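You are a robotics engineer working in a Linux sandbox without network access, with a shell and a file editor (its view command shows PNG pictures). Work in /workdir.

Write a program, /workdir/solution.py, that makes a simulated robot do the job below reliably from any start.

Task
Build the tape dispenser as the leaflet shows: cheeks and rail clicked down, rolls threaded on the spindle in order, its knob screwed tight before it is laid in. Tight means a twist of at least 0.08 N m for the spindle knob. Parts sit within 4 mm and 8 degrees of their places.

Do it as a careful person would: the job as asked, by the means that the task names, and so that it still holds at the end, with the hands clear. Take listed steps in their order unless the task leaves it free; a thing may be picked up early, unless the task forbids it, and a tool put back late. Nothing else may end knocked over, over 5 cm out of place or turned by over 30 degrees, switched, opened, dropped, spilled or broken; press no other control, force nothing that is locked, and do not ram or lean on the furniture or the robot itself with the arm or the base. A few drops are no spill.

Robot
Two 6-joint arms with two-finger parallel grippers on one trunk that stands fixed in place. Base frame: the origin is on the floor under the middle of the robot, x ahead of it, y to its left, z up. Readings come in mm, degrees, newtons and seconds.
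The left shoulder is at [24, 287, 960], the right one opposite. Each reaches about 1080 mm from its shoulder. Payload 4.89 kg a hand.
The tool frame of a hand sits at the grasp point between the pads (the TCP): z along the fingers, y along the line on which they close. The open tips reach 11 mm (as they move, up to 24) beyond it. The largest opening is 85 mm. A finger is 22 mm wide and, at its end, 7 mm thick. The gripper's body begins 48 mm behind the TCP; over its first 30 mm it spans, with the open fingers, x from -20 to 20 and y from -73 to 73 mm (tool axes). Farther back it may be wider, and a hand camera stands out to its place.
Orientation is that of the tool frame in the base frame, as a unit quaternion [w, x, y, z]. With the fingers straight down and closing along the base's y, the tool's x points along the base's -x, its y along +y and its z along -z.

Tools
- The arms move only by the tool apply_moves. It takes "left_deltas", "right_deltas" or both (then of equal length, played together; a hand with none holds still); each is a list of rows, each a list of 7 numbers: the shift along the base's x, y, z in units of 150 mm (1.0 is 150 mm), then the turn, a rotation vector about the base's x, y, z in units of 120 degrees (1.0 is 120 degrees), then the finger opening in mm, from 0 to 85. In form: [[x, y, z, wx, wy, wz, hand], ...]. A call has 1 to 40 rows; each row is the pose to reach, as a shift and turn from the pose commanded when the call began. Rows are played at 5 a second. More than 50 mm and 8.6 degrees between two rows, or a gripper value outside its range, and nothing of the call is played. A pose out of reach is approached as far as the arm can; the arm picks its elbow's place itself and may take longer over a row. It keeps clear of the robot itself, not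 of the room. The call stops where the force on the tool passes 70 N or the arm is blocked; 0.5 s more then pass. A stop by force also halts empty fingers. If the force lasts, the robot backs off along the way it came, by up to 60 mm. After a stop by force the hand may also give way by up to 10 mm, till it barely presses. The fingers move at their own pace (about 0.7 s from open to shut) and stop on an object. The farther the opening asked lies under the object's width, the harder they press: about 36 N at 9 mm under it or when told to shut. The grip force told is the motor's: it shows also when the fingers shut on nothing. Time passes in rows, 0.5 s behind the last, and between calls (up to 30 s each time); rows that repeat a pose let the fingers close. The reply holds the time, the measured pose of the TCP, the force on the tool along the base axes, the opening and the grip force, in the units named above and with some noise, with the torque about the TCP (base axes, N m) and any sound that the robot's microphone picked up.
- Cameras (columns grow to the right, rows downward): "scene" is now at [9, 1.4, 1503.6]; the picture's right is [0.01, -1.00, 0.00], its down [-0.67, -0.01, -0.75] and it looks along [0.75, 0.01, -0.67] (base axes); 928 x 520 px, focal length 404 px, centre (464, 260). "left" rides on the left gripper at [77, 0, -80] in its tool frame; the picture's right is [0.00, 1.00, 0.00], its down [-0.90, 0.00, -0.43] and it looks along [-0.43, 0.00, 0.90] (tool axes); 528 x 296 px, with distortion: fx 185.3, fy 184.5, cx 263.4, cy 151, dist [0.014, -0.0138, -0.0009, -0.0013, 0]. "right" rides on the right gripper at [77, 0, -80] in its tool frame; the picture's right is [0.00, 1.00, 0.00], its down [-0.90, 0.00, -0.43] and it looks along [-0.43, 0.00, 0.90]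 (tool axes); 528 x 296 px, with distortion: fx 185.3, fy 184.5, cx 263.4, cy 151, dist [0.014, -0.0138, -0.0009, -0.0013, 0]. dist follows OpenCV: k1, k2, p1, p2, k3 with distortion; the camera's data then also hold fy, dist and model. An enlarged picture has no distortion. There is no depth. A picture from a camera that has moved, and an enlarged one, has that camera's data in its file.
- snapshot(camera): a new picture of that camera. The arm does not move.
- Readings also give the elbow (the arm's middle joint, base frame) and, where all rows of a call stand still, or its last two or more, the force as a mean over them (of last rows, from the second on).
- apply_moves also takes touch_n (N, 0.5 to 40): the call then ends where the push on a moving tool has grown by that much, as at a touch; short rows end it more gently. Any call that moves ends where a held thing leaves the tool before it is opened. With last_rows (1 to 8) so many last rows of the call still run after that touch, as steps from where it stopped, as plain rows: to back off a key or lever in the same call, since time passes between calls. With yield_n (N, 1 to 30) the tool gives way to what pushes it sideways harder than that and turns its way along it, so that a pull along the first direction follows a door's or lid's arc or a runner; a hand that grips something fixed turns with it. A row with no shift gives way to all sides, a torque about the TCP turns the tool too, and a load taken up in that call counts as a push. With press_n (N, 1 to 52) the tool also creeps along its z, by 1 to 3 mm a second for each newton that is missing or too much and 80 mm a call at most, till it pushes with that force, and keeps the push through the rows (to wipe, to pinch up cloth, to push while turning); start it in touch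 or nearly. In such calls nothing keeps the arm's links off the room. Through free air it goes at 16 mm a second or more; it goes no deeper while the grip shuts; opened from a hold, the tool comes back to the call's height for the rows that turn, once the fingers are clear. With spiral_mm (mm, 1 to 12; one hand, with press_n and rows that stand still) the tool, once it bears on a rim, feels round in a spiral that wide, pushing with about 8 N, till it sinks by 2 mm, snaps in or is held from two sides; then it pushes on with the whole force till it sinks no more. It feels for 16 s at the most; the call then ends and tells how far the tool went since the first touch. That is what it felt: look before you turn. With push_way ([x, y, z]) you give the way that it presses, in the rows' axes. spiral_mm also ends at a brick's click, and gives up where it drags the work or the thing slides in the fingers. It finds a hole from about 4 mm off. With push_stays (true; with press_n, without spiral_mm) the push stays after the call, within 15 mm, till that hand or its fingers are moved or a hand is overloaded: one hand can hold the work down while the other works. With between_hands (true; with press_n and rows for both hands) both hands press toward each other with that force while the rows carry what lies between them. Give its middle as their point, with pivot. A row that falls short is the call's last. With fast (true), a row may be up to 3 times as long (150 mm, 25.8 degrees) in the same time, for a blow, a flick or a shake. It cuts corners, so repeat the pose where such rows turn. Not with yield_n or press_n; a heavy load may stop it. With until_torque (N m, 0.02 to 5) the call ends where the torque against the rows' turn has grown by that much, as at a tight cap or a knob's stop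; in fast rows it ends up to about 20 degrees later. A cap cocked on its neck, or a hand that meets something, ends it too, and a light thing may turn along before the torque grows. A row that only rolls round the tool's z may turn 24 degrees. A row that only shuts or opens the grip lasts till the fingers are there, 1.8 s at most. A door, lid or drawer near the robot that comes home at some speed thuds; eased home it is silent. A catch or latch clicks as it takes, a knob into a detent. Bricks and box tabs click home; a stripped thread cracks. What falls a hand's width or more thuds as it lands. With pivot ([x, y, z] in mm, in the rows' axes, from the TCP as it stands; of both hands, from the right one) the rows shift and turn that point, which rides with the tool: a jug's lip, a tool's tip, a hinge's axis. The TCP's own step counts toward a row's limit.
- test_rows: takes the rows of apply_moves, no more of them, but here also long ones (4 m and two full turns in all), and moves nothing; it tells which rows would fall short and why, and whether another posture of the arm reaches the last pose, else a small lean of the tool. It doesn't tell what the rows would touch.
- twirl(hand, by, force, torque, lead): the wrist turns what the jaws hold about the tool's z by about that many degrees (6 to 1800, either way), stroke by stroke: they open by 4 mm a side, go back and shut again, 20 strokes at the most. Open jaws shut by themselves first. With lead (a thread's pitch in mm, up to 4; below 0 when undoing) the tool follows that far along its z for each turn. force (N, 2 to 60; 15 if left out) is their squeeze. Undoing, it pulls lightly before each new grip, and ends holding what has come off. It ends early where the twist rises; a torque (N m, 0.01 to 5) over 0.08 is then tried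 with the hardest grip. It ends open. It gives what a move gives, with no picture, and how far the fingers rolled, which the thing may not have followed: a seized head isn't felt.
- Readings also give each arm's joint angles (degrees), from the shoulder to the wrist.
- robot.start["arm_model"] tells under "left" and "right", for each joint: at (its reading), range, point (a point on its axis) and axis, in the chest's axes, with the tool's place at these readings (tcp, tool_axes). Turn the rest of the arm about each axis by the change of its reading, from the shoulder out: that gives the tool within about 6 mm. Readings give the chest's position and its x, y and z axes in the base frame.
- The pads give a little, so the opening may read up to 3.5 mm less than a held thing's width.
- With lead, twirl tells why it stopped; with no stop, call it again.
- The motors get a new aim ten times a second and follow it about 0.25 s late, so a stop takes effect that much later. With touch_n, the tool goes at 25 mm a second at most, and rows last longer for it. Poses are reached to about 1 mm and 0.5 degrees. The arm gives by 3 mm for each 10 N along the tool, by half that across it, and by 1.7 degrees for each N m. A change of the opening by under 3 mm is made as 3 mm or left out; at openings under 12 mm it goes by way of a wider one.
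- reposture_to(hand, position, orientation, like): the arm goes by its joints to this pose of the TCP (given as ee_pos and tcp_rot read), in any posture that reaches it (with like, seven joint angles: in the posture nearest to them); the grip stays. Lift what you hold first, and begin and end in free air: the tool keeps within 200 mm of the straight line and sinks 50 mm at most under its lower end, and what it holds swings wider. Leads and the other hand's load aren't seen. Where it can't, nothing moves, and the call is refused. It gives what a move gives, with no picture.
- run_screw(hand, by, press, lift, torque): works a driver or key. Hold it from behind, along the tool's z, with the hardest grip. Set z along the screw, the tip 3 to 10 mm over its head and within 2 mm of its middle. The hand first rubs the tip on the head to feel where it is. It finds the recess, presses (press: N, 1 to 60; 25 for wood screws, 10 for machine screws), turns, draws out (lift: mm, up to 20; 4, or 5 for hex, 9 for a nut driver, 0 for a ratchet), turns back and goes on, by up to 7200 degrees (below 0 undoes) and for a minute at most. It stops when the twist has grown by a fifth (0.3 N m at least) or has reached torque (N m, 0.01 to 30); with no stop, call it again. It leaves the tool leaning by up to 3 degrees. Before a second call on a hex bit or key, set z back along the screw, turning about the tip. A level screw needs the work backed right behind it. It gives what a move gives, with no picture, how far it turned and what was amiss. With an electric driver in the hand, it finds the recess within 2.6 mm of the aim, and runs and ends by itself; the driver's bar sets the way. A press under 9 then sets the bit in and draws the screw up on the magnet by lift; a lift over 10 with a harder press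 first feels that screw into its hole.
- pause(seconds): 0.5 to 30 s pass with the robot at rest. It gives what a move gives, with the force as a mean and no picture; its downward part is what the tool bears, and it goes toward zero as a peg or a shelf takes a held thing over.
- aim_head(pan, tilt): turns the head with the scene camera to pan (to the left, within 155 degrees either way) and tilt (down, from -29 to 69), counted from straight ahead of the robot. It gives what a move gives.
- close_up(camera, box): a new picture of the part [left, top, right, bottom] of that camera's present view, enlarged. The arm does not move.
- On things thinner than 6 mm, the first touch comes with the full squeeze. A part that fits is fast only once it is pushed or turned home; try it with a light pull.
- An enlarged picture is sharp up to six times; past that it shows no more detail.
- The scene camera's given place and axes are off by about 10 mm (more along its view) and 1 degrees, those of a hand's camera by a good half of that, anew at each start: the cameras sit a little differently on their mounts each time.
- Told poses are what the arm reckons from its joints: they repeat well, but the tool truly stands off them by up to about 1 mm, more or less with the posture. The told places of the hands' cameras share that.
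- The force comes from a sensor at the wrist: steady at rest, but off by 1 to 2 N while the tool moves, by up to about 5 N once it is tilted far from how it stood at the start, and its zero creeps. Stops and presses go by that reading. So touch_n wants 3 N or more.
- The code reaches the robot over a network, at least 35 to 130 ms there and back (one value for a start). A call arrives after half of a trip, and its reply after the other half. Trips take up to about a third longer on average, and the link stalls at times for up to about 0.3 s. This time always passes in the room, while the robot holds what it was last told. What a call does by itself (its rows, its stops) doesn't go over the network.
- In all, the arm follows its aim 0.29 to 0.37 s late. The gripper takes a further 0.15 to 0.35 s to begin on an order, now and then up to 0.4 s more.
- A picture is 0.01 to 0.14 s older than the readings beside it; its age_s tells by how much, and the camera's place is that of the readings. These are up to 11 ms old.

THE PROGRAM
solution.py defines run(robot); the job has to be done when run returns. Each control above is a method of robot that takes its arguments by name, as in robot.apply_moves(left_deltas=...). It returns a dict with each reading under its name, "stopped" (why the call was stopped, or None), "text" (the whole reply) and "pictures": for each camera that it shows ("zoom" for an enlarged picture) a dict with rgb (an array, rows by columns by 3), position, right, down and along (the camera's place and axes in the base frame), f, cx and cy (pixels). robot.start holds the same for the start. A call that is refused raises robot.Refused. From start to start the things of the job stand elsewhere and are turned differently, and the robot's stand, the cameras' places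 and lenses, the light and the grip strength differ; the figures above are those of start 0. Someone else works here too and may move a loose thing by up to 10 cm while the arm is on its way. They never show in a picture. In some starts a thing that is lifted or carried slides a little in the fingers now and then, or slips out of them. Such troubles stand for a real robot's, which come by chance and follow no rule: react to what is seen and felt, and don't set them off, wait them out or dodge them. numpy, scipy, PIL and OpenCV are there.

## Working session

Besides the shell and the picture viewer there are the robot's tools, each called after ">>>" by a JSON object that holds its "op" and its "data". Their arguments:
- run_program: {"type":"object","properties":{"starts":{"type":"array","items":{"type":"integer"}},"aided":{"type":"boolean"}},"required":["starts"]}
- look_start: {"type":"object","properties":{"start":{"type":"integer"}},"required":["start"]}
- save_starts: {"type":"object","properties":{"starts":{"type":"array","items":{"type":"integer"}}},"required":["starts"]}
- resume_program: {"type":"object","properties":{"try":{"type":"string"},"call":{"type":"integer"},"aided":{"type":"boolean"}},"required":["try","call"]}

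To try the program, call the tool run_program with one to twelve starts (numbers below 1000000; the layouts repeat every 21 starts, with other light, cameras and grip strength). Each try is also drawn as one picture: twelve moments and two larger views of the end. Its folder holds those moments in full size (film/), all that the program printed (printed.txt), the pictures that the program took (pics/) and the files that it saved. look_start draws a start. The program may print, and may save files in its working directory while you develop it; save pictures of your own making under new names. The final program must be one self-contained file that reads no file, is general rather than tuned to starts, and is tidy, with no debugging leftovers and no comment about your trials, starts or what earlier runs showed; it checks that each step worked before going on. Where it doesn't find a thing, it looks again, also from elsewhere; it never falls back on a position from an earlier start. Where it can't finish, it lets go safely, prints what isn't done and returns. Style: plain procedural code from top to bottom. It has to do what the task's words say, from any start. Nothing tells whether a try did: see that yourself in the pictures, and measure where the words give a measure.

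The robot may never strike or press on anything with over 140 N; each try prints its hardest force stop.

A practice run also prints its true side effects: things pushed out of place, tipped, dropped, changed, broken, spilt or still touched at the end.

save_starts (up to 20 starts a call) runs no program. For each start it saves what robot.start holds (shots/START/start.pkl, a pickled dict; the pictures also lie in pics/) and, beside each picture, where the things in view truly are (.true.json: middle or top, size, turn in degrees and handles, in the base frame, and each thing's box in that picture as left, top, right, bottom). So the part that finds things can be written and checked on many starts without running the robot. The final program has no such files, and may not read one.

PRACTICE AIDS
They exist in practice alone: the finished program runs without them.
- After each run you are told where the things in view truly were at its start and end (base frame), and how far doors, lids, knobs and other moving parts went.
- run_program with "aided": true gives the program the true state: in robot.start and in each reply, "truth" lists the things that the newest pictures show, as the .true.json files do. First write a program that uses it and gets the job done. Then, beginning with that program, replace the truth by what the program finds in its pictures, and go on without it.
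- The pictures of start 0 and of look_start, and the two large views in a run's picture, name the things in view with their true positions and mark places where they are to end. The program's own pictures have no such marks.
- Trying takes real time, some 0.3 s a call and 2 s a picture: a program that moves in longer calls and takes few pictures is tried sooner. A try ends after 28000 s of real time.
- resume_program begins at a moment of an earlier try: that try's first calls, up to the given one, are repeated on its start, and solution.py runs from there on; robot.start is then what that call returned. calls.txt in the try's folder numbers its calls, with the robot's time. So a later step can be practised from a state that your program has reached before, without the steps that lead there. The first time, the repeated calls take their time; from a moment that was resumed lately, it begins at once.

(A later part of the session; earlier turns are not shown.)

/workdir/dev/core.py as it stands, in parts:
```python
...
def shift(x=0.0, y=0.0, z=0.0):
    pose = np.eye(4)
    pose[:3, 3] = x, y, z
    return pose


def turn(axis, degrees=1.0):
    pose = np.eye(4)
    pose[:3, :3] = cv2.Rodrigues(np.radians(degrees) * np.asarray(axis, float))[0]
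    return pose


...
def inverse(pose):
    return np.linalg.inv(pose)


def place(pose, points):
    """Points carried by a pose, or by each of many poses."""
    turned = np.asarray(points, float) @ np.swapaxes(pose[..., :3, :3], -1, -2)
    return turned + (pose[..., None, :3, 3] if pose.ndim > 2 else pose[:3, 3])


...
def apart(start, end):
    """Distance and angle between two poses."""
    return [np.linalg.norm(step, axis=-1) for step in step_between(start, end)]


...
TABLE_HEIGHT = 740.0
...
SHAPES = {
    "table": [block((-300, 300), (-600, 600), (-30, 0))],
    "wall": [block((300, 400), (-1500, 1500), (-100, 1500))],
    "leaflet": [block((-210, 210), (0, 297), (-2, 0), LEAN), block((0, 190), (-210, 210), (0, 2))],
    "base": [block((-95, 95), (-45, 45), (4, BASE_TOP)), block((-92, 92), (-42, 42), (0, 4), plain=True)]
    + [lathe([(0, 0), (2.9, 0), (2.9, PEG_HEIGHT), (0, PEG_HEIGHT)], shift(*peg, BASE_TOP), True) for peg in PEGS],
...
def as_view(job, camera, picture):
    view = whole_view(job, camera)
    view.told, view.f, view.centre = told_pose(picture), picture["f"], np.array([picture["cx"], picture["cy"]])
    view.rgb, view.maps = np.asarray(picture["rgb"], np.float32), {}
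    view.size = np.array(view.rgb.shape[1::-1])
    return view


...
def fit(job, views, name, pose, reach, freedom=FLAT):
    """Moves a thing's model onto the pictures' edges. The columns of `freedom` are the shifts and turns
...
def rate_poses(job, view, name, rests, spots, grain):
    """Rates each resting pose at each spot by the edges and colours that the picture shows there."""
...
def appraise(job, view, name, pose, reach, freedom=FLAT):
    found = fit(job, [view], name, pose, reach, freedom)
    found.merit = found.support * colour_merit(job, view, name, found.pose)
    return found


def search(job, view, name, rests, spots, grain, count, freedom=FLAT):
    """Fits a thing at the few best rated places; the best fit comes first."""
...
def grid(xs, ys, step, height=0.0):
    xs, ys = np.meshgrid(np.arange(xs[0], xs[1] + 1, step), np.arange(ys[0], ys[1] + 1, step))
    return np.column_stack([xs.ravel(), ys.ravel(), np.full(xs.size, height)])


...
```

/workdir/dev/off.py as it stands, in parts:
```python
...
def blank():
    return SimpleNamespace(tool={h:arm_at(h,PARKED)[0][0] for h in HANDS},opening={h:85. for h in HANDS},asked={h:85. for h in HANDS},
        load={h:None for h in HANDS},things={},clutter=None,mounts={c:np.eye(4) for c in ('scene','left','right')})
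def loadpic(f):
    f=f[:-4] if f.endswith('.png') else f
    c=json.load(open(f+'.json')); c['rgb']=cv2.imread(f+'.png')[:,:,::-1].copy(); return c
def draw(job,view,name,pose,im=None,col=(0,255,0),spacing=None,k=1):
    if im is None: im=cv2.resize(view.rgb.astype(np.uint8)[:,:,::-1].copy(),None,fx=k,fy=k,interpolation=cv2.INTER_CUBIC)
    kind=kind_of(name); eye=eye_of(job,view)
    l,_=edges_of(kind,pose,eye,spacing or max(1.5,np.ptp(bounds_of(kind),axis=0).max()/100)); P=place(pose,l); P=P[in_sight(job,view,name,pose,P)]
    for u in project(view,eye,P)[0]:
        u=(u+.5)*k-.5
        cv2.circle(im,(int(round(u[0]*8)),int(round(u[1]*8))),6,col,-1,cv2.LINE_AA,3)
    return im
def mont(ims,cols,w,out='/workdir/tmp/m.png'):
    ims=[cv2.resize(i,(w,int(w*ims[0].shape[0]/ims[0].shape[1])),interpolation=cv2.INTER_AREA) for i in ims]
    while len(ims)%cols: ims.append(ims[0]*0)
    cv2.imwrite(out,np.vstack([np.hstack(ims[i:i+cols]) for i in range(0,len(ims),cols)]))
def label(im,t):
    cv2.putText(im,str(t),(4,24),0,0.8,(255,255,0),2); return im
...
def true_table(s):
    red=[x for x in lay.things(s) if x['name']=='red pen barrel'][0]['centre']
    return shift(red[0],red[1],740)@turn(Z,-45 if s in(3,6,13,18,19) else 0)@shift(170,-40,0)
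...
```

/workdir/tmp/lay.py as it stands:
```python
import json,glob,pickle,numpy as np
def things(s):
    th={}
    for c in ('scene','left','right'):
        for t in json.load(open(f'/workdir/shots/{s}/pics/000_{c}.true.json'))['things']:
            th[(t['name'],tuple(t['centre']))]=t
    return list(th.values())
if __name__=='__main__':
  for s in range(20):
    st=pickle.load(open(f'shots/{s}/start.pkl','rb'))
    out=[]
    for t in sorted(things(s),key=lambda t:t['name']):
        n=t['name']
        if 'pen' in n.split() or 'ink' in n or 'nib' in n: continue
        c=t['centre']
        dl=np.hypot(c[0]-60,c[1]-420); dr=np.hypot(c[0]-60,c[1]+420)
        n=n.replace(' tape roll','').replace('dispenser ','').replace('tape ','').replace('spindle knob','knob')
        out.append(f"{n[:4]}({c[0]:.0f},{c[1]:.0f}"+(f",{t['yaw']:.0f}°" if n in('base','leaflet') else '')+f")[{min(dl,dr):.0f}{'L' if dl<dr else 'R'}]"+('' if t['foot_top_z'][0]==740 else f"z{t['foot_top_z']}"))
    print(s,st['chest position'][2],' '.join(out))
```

View /workdir/tmp/m.png

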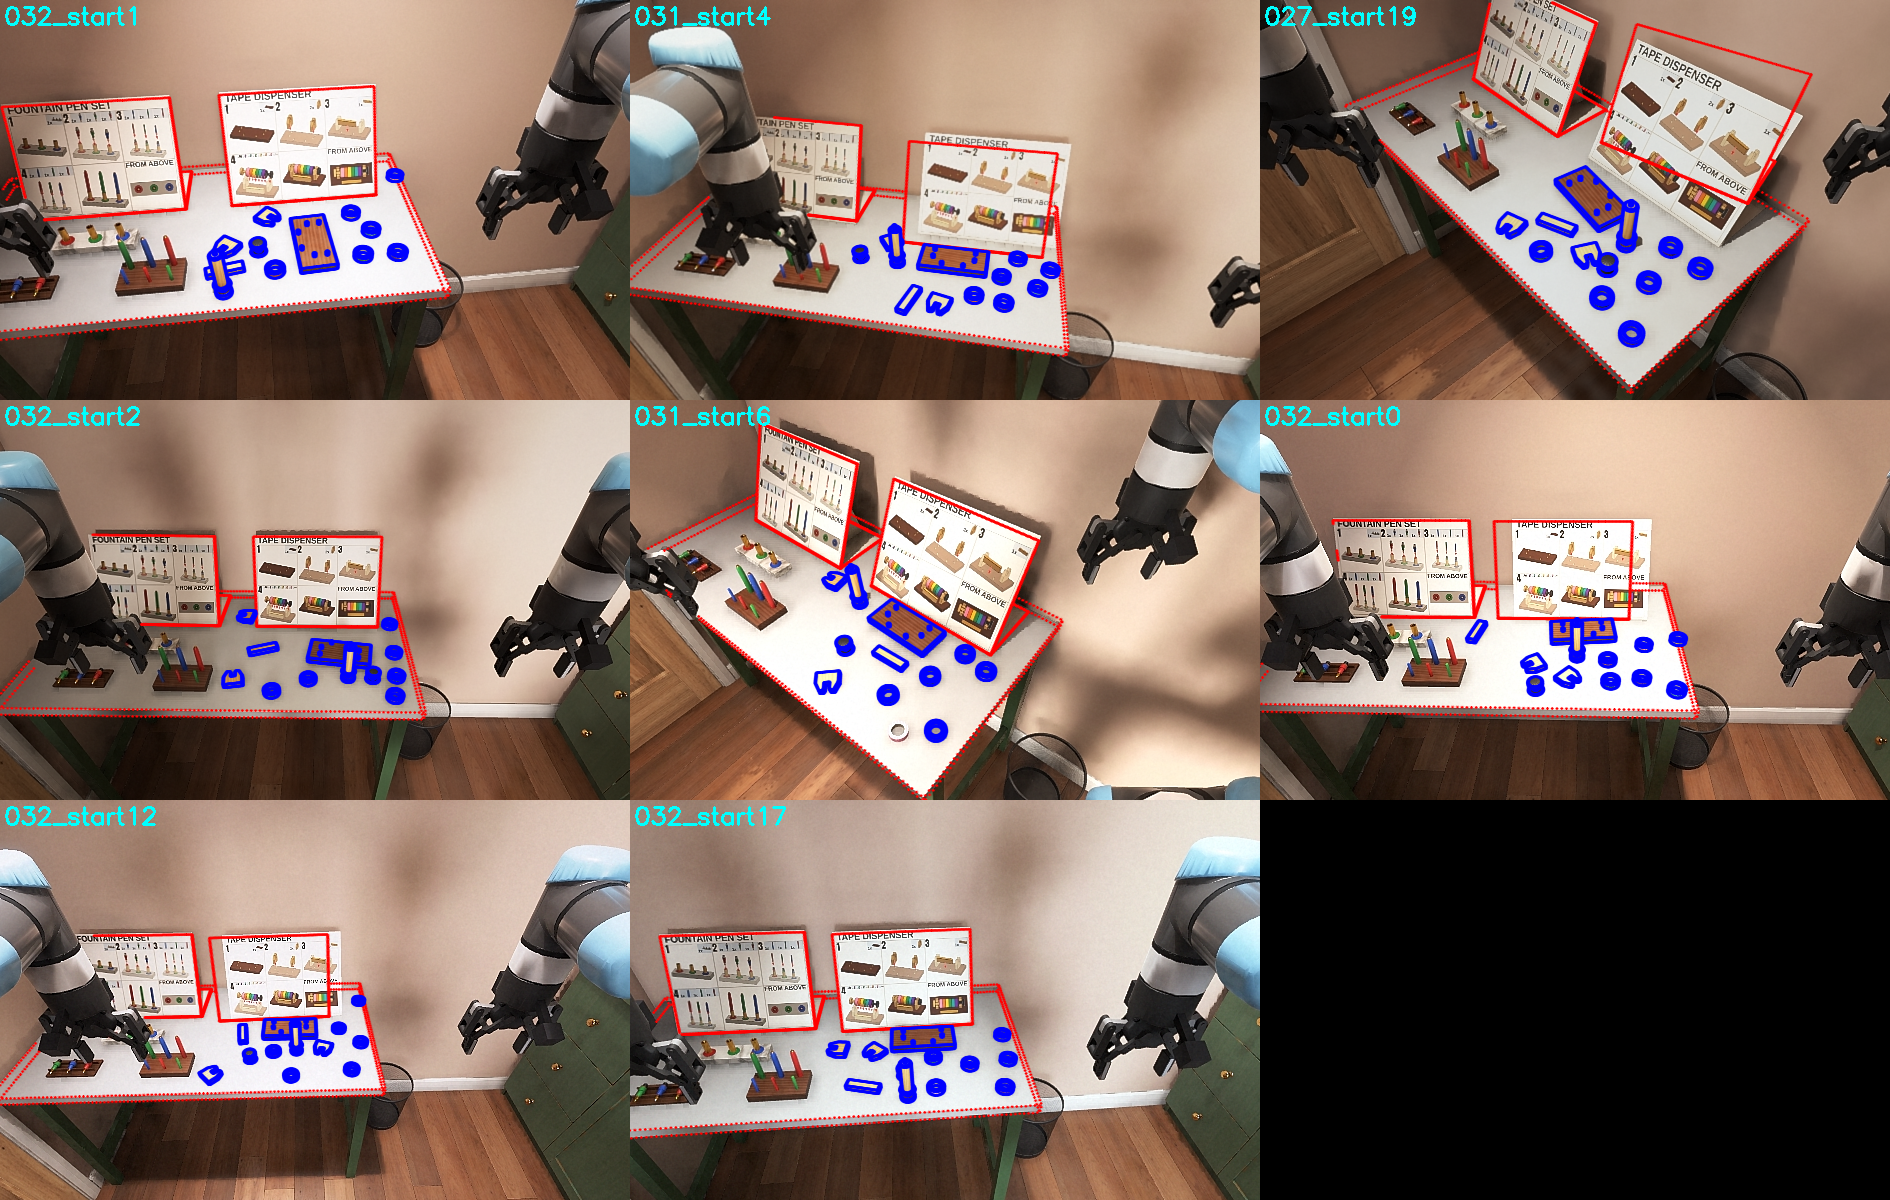

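```bash
cd /workdir; cat > tmp/b4.py <<'E'
import sys; sys.path.insert(0,'/workdir/dev')
from off import *
import core
STANDS=[shift(78,250,0),shift(78,-300,0)]
SHAPES['desk']=SHAPES['table']+[SimpleNamespace(**dict(vars(s),frame=st@s.frame)) for st in STANDS for s in SHAPES['leaflet']]
lk=core.likeness
core.likeness=lambda job,view,name: lk(job,view,'table' if name=='desk' else name)
files=[(s,sorted(glob.glob(f'/workdir/survey/{s}/pics/00[1-9]_scene.png'))[0]) for s in range(20)]
ims=[]
for s,f in files:
    job=blank(); job.lenses={'scene':loadpic(f)}; job.things={}
    t=time.time()
    view=as_view(job,'scene',loadpic(f))
    spots = grid((400, 1300), (-700, 900), 20, TABLE_HEIGHT)
    rests=[turn(Z, yaw) for yaw in range(-75, 76, 3)]
    R=rate_poses(job,view,'desk',rests,spots,20)
    T=true_table(s); out=[]; P=[]
    for k in range(3):
        i,j=np.unravel_index(R.argmax(),R.shape)
        a=appraise(job,view,'desk',shift(*spots[i])@rests[j],30); P.append(a)
        out.append('%.2f %.2f %.2f d%3.0f a%3.0f'%(R.max(),a.support,a.merit,*apart(a.pose,T)))
        alike = apart(np.array(rests), rests[j])[1] < 25
        R[np.ix_(np.linalg.norm(spots - spots[i], axis=1) < 100, alike)] = 0
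    a=max(P,key=lambda a:a.merit)
    ls=[fit(job,[view],'leaflet',a.pose@st,12) for st in STANDS]
    print(s,' | '.join(out),[(place(inverse(a.pose),l.pose[:3,3])[:2].round().tolist(),round(l.support,2)) for l in ls],round(time.time()-t,1))
    ims.append(label(draw(job,view,'desk',a.pose,col=(0,0,255))[0:400,150:780].copy(),s))
mont(ims,4,480)
E
OMP_NUM_THREADS=1 python tmp/b4.py
```

```text
0 0.94 0.44 0.24 d 15 a  0 | 0.64 0.33 0.13 d119 a  0 | 0.64 0.31 0.12 d140 a  0 [([79.0, 251.0], np.float64(0.52)), ([80.0, -301.0], np.float64(0.39))] 2.6
1 0.95 0.32 0.18 d 19 a  2 | 0.69 0.27 0.11 d112 a  2 | 0.68 0.25 0.11 d162 a  2 [([86.0, 251.0], np.float64(0.49)), ([89.0, -301.0], np.float64(0.38))] 2.6
2 0.85 0.30 0.13 d 25 a  2 | 0.61 0.24 0.07 d162 a  0 | 0.60 0.24 0.10 d121 a  2 [([64.0, 245.0], np.float64(0.56)), ([79.0, -300.0], np.float64(0.56))] 2.6
3 0.95 0.28 0.16 d 27 a  1 | 0.67 0.25 0.13 d 70 a  1 | 0.58 0.25 0.09 d214 a  1 [([84.0, 257.0], np.float64(0.39)), ([79.0, -292.0], np.float64(0.23))] 2.8
4 0.84 0.30 0.17 d 69 a  1 | 0.66 0.29 0.13 d195 a  1 | 0.63 0.30 0.12 d 62 a  1 [([77.0, 250.0], np.float64(0.35)), ([65.0, -300.0], np.float64(0.37))] 3.0
5 0.98 0.29 0.12 d 14 a  0 | 0.73 0.25 0.06 d132 a  0 | 0.64 0.24 0.05 d243 a  0 [([72.0, 238.0], np.float64(0.54)), ([51.0, -295.0], np.float64(0.46))] 3.0
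6 0.95 0.38 0.15 d 31 a  0 | 0.56 0.25 0.07 d107 a  1 | 0.55 0.32 0.07 d130 a  1 [([77.0, 245.0], np.float64(0.48)), ([78.0, -301.0], np.float64(0.4))] 3.1
7 0.88 0.45 0.15 d 18 a  0 | 0.64 0.35 0.13 d141 a  0 | 0.55 0.32 0.09 d115 a  0 [([79.0, 250.0], np.float64(0.53)), ([63.0, -300.0], np.float64(0.59))] 3.0
8 0.92 0.46 0.18 d  9 a  0 | 0.61 0.31 0.07 d135 a  0 | 0.60 0.36 0.10 d123 a  0 [([77.0, 249.0], np.float64(0.54)), ([76.0, -302.0], np.float64(0.48))] 2.9
9 0.88 0.36 0.22 d 32 a  1 | 0.62 0.25 0.12 d 95 a  1 | 0.60 0.24 0.10 d234 a  1 [([93.0, 257.0], np.float64(0.5)), ([91.0, -292.0], np.float64(0.43))] 2.8
10 0.90 0.36 0.18 d 21 a  0 | 0.65 0.30 0.11 d111 a  1 | 0.59 0.31 0.12 d151 a  0 [([87.0, 255.0], np.float64(0.5)), ([82.0, -299.0], np.float64(0.43))] 2.6
11 0.91 0.25 0.14 d 16 a  0 | 0.66 0.22 0.09 d160 a  0 | 0.61 0.22 0.08 d299 a  1 [([57.0, 247.0], np.float64(0.28)), ([60.0, -304.0], np.float64(0.3))] 2.3
12 0.79 0.39 0.21 d 25 a  1 | 0.63 0.26 0.08 d105 a  1 | 0.61 0.24 0.07 d247 a  1 [([79.0, 251.0], np.float64(0.5)), ([59.0, -289.0], np.float64(0.41))] 2.0
13 0.74 0.24 0.05 d 29 a  1 | 0.49 0.26 0.05 d136 a  1 | 0.41 0.17 0.05 d223 a  3 [([78.0, 232.0], np.float64(0.58)), ([71.0, -296.0], np.float64(0.31))] 2.2
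14 0.87 0.45 0.24 d 21 a  1 | 0.66 0.29 0.12 d271 a  1 | 0.65 0.35 0.16 d149 a  1 [([75.0, 250.0], np.float64(0.52)), ([77.0, -301.0], np.float64(0.47))] 2.4
15 0.81 0.41 0.19 d  9 a  0 | 0.62 0.27 0.10 d 71 a  0 | 0.61 0.25 0.03 d278 a  0 [([80.0, 251.0], np.float64(0.47)), ([81.0, -300.0], np.float64(0.27))] 3.1
16 0.88 0.40 0.19 d 21 a  0 | 0.64 0.33 0.12 d120 a  0 | 0.63 0.28 0.09 d241 a  0 [([75.0, 246.0], np.float64(0.56)), ([74.0, -300.0], np.float64(0.46))] 3.0
17 0.76 0.36 0.18 d 36 a  0 | 0.68 0.28 0.15 d217 a  0 | 0.68 0.28 0.14 d 70 a  0 [([82.0, 251.0], np.float64(0.5)), ([61.0, -301.0], np.float64(0.4))] 3.1
18 0.93 0.28 0.11 d 24 a  0 | 0.67 0.25 0.08 d 69 a  0 | 0.50 0.26 0.08 d204 a  0 [([81.0, 257.0], np.float64(0.37)), ([81.0, -283.0], np.float64(0.24))] 3.2
19 1.03 0.34 0.21 d 13 a  0 | 0.71 0.29 0.16 d 94 a  0 | 0.59 0.30 0.13 d136 a  0 [([81.0, 260.0], np.float64(0.47)), ([85.0, -298.0], np.float64(0.34))] 3.2
```

View /workdir/tmp/m.png

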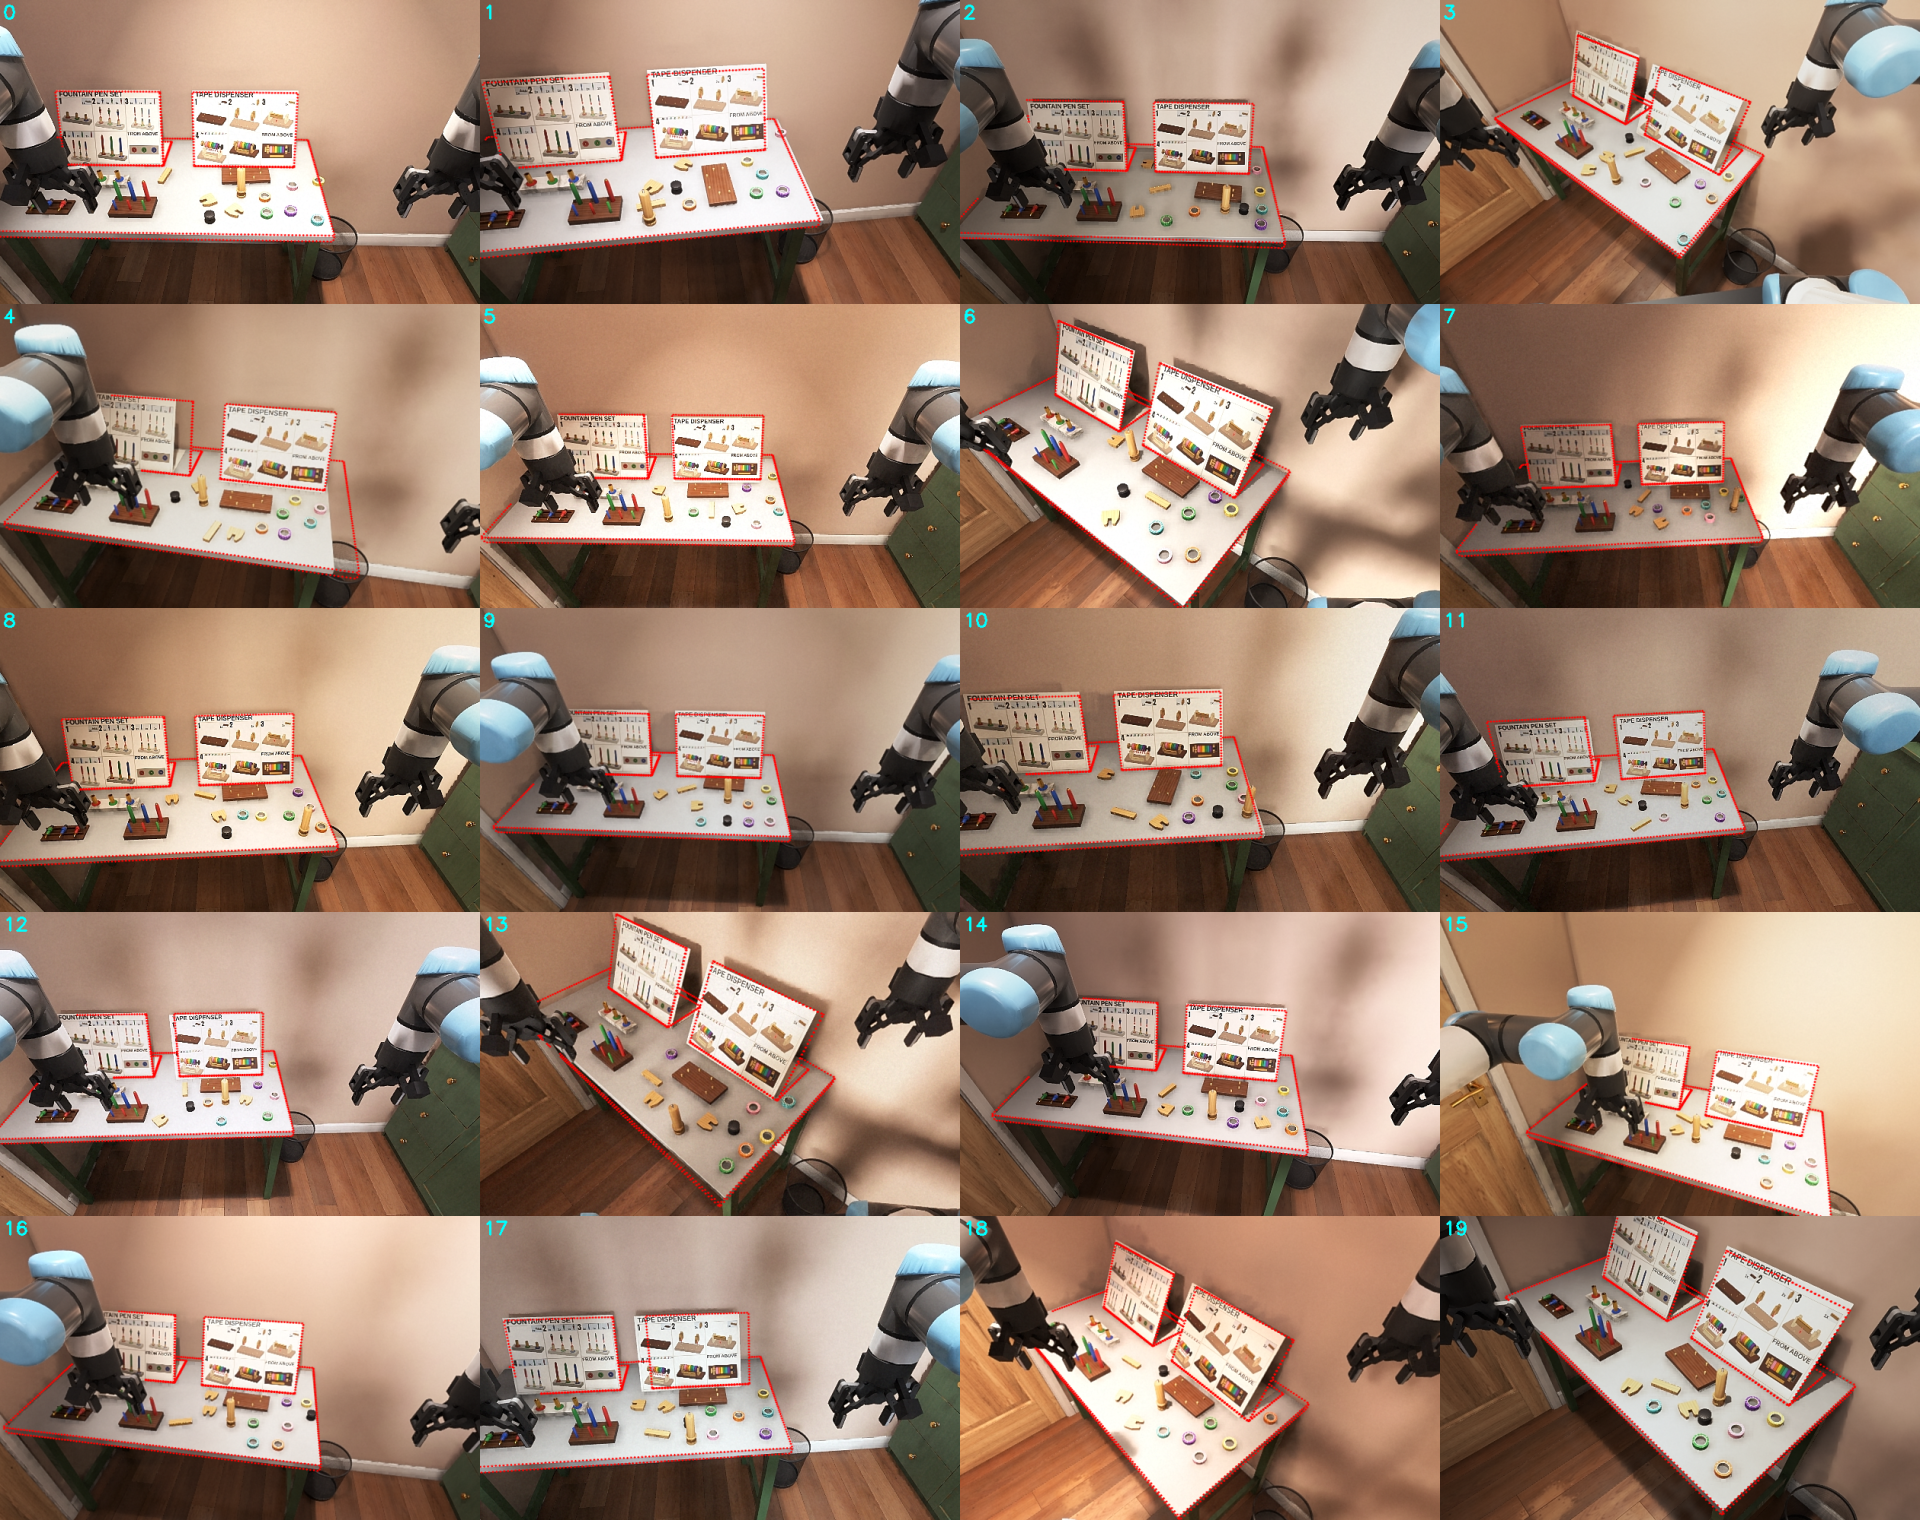

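```bash
cd /workdir; cat > tmp/b5.py <<'E'
import sys; sys.path.insert(0,'/workdir/dev')
from off import *
import core
STANDS=[shift(70,250,0),shift(70,-300,0)]
SHAPES['desk']=SHAPES['table']+[SimpleNamespace(**dict(vars(s),frame=st@s.frame)) for st in STANDS for s in SHAPES['leaflet']]
lk=core.likeness
core.likeness=lambda job,view,name: lk(job,view,'table' if name=='desk' else name)
files=[(s,sorted(glob.glob(f'/workdir/survey/{s}/pics/00[1-9]_scene.png'))[0]) for s in range(20)]
ims=[]
def near(job,view,name,pose,dx,dy,grain):
    rests=[shift(*-pose[:3,3])@pose@turn(Z,a) for a in np.arange(-3,3.1,1)]
    spots=place(pose,grid((-dx,dx),(-dy,dy),grain))
    R=rate_poses(job,view,name,rests,spots,grain); o=[]; P=[]
    for k in range(2):
        i,j=np.unravel_index(R.argmax(),R.shape)
        a=appraise(job,view,name,shift(*spots[i])@rests[j],1.5*grain); P.append(a)
        o.append('%.2f/%.2f/%.2f'%(R.max(),a.support,a.merit)); R[np.linalg.norm(spots - spots[i], axis=1) < 30] = 0
    return P[0].pose,' '.join(o)
for s,f in files:
    job=blank(); job.lenses={'scene':loadpic(f)}; job.things={}
    t=time.time()
    view=as_view(job,'scene',loadpic(f))
    spots = grid((400, 1300), (-700, 900), 20, TABLE_HEIGHT)
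    D=search(job,view,'desk',[turn(Z, yaw) for yaw in range(-75, 76, 3)],spots,20,1)[0].pose
    T,o=near(job,view,'table',D,66,102,6); out=[o]; im=draw(job,view,'table',T,col=(0,0,255))
    job.things={'table':T}; view.maps.clear()
    for st in STANDS:
        L,o=near(job,view,'leaflet',T@st,48,120,6); out.append(o+str(place(inverse(T),L[:3,3])[:2].round())); im=draw(job,view,'leaflet',L,im,col=(255,0,0))
    print(s,' | '.join(out),round(time.time()-t,1))
    ims.append(label(im[0:400,150:780].copy(),s))
mont(ims,4,480)
E
OMP_NUM_THREADS=1 python tmp/b5.py
```

```text
0 0.84/0.29/0.13 0.70/0.23/0.09 | 0.66/0.52/0.15 0.42/0.40/0.10[ 79. 252.] | 0.71/0.39/0.11 0.53/0.42/0.14[  81. -299.] 2.8
1 0.84/0.31/0.13 0.72/0.30/0.11 | 0.49/0.49/0.12 0.39/0.34/0.07[ 87. 264.] | 0.36/0.38/0.09 0.26/0.27/0.00[  90. -288.] 2.7
2 0.60/0.26/0.12 0.58/0.25/0.13 | 0.61/0.56/0.18 0.47/0.37/0.11[ 62. 236.] | 0.75/0.56/0.12 0.52/0.50/0.10[  63. -303.] 2.8
3 0.89/0.30/0.15 0.75/0.28/0.13 | 0.61/0.33/0.13 0.49/0.31/0.11[ 97. 277.] | 0.52/0.35/0.10 0.44/0.27/0.09[  64. -275.] 3.1
4 0.87/0.33/0.17 0.72/0.27/0.13 | 0.43/0.48/0.18 0.33/0.48/0.18[ 93. 252.] | 0.55/0.36/0.10 0.46/0.38/0.14[  64. -375.] 3.6
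5 0.81/0.34/0.12 0.72/0.30/0.11 | 0.53/0.54/0.13 0.35/0.54/0.13[ 71. 238.] | 0.84/0.47/0.15 0.65/0.41/0.11[  49. -297.] 3.4
6 0.77/0.32/0.12 0.64/0.28/0.11 | 0.90/0.48/0.20 0.63/0.36/0.15[ 72. 243.] | 0.86/0.40/0.15 0.64/0.36/0.13[  73. -302.] 3.4
7 0.65/0.34/0.11 0.58/0.31/0.11 | 0.67/0.53/0.17 0.44/0.40/0.11[ 79. 249.] | 0.98/0.59/0.26 0.69/0.45/0.20[  64. -301.] 3.2
8 0.78/0.31/0.11 0.69/0.28/0.09 | 0.66/0.53/0.16 0.41/0.34/0.10[ 76. 247.] | 0.89/0.48/0.16 0.61/0.37/0.14[  75. -304.] 3.1
9 0.85/0.37/0.19 0.71/0.30/0.16 | 0.46/0.44/0.12 0.39/0.50/0.17[115. 266.] | 0.74/0.43/0.19 0.51/0.35/0.13[  92. -288.] 3.3
10 0.71/0.32/0.11 0.64/0.30/0.12 | 0.51/0.42/0.13 0.49/0.40/0.12[121. 273.] | 0.73/0.43/0.18 0.47/0.33/0.12[  83. -289.] 3.5
11 0.76/0.33/0.17 0.75/0.28/0.15 | 0.50/0.40/0.12 0.41/0.29/0.10[ 59. 230.] | 0.61/0.30/0.11 0.50/0.31/0.11[  60. -304.] 3.6
12 0.83/0.35/0.15 0.66/0.30/0.13 | 0.47/0.48/0.17 0.34/0.49/0.19[ 88. 255.] | 0.71/0.40/0.12 0.53/0.34/0.10[  59. -288.] 3.6
13 0.61/0.32/0.10 0.47/0.25/0.07 | 0.86/0.58/0.26 0.68/0.49/0.22[ 62. 232.] | 0.76/0.41/0.11 0.56/0.36/0.12[  49. -286.] 3.5
14 0.79/0.31/0.16 0.71/0.29/0.15 | 0.51/0.52/0.19 0.37/0.34/0.11[ 75. 252.] | 0.79/0.47/0.17 0.55/0.38/0.14[  76. -299.] 4.0
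15 0.72/0.35/0.11 0.61/0.28/0.08 | 0.38/0.47/0.15 0.32/0.45/0.12[ 80. 253.] | 0.49/0.37/0.05 0.38/0.28/0.07[  57. -299.] 3.1
16 0.80/0.35/0.16 0.70/0.30/0.15 | 0.42/0.56/0.21 0.27/0.56/0.21[ 75. 242.] | 0.70/0.46/0.15 0.50/0.37/0.11[  72. -303.] 3.2
17 0.72/0.28/0.14 0.64/0.25/0.12 | 0.68/0.49/0.17 0.51/0.43/0.14[ 82. 254.] | 0.90/0.54/0.16 0.65/0.42/0.13[  62. -257.] 3.1
18 0.73/0.30/0.09 0.60/0.21/0.06 | 0.66/0.42/0.11 0.49/0.34/0.10[ 98. 267.] | 0.77/0.36/0.09 0.60/0.24/0.08[  82. -268.] 3.5
19 0.92/0.39/0.22 0.71/0.34/0.18 | 0.69/0.47/0.18 0.58/0.35/0.13[ 81. 260.] | 0.49/0.34/0.10 0.42/0.37/0.06[  85. -298.] 3.7
```

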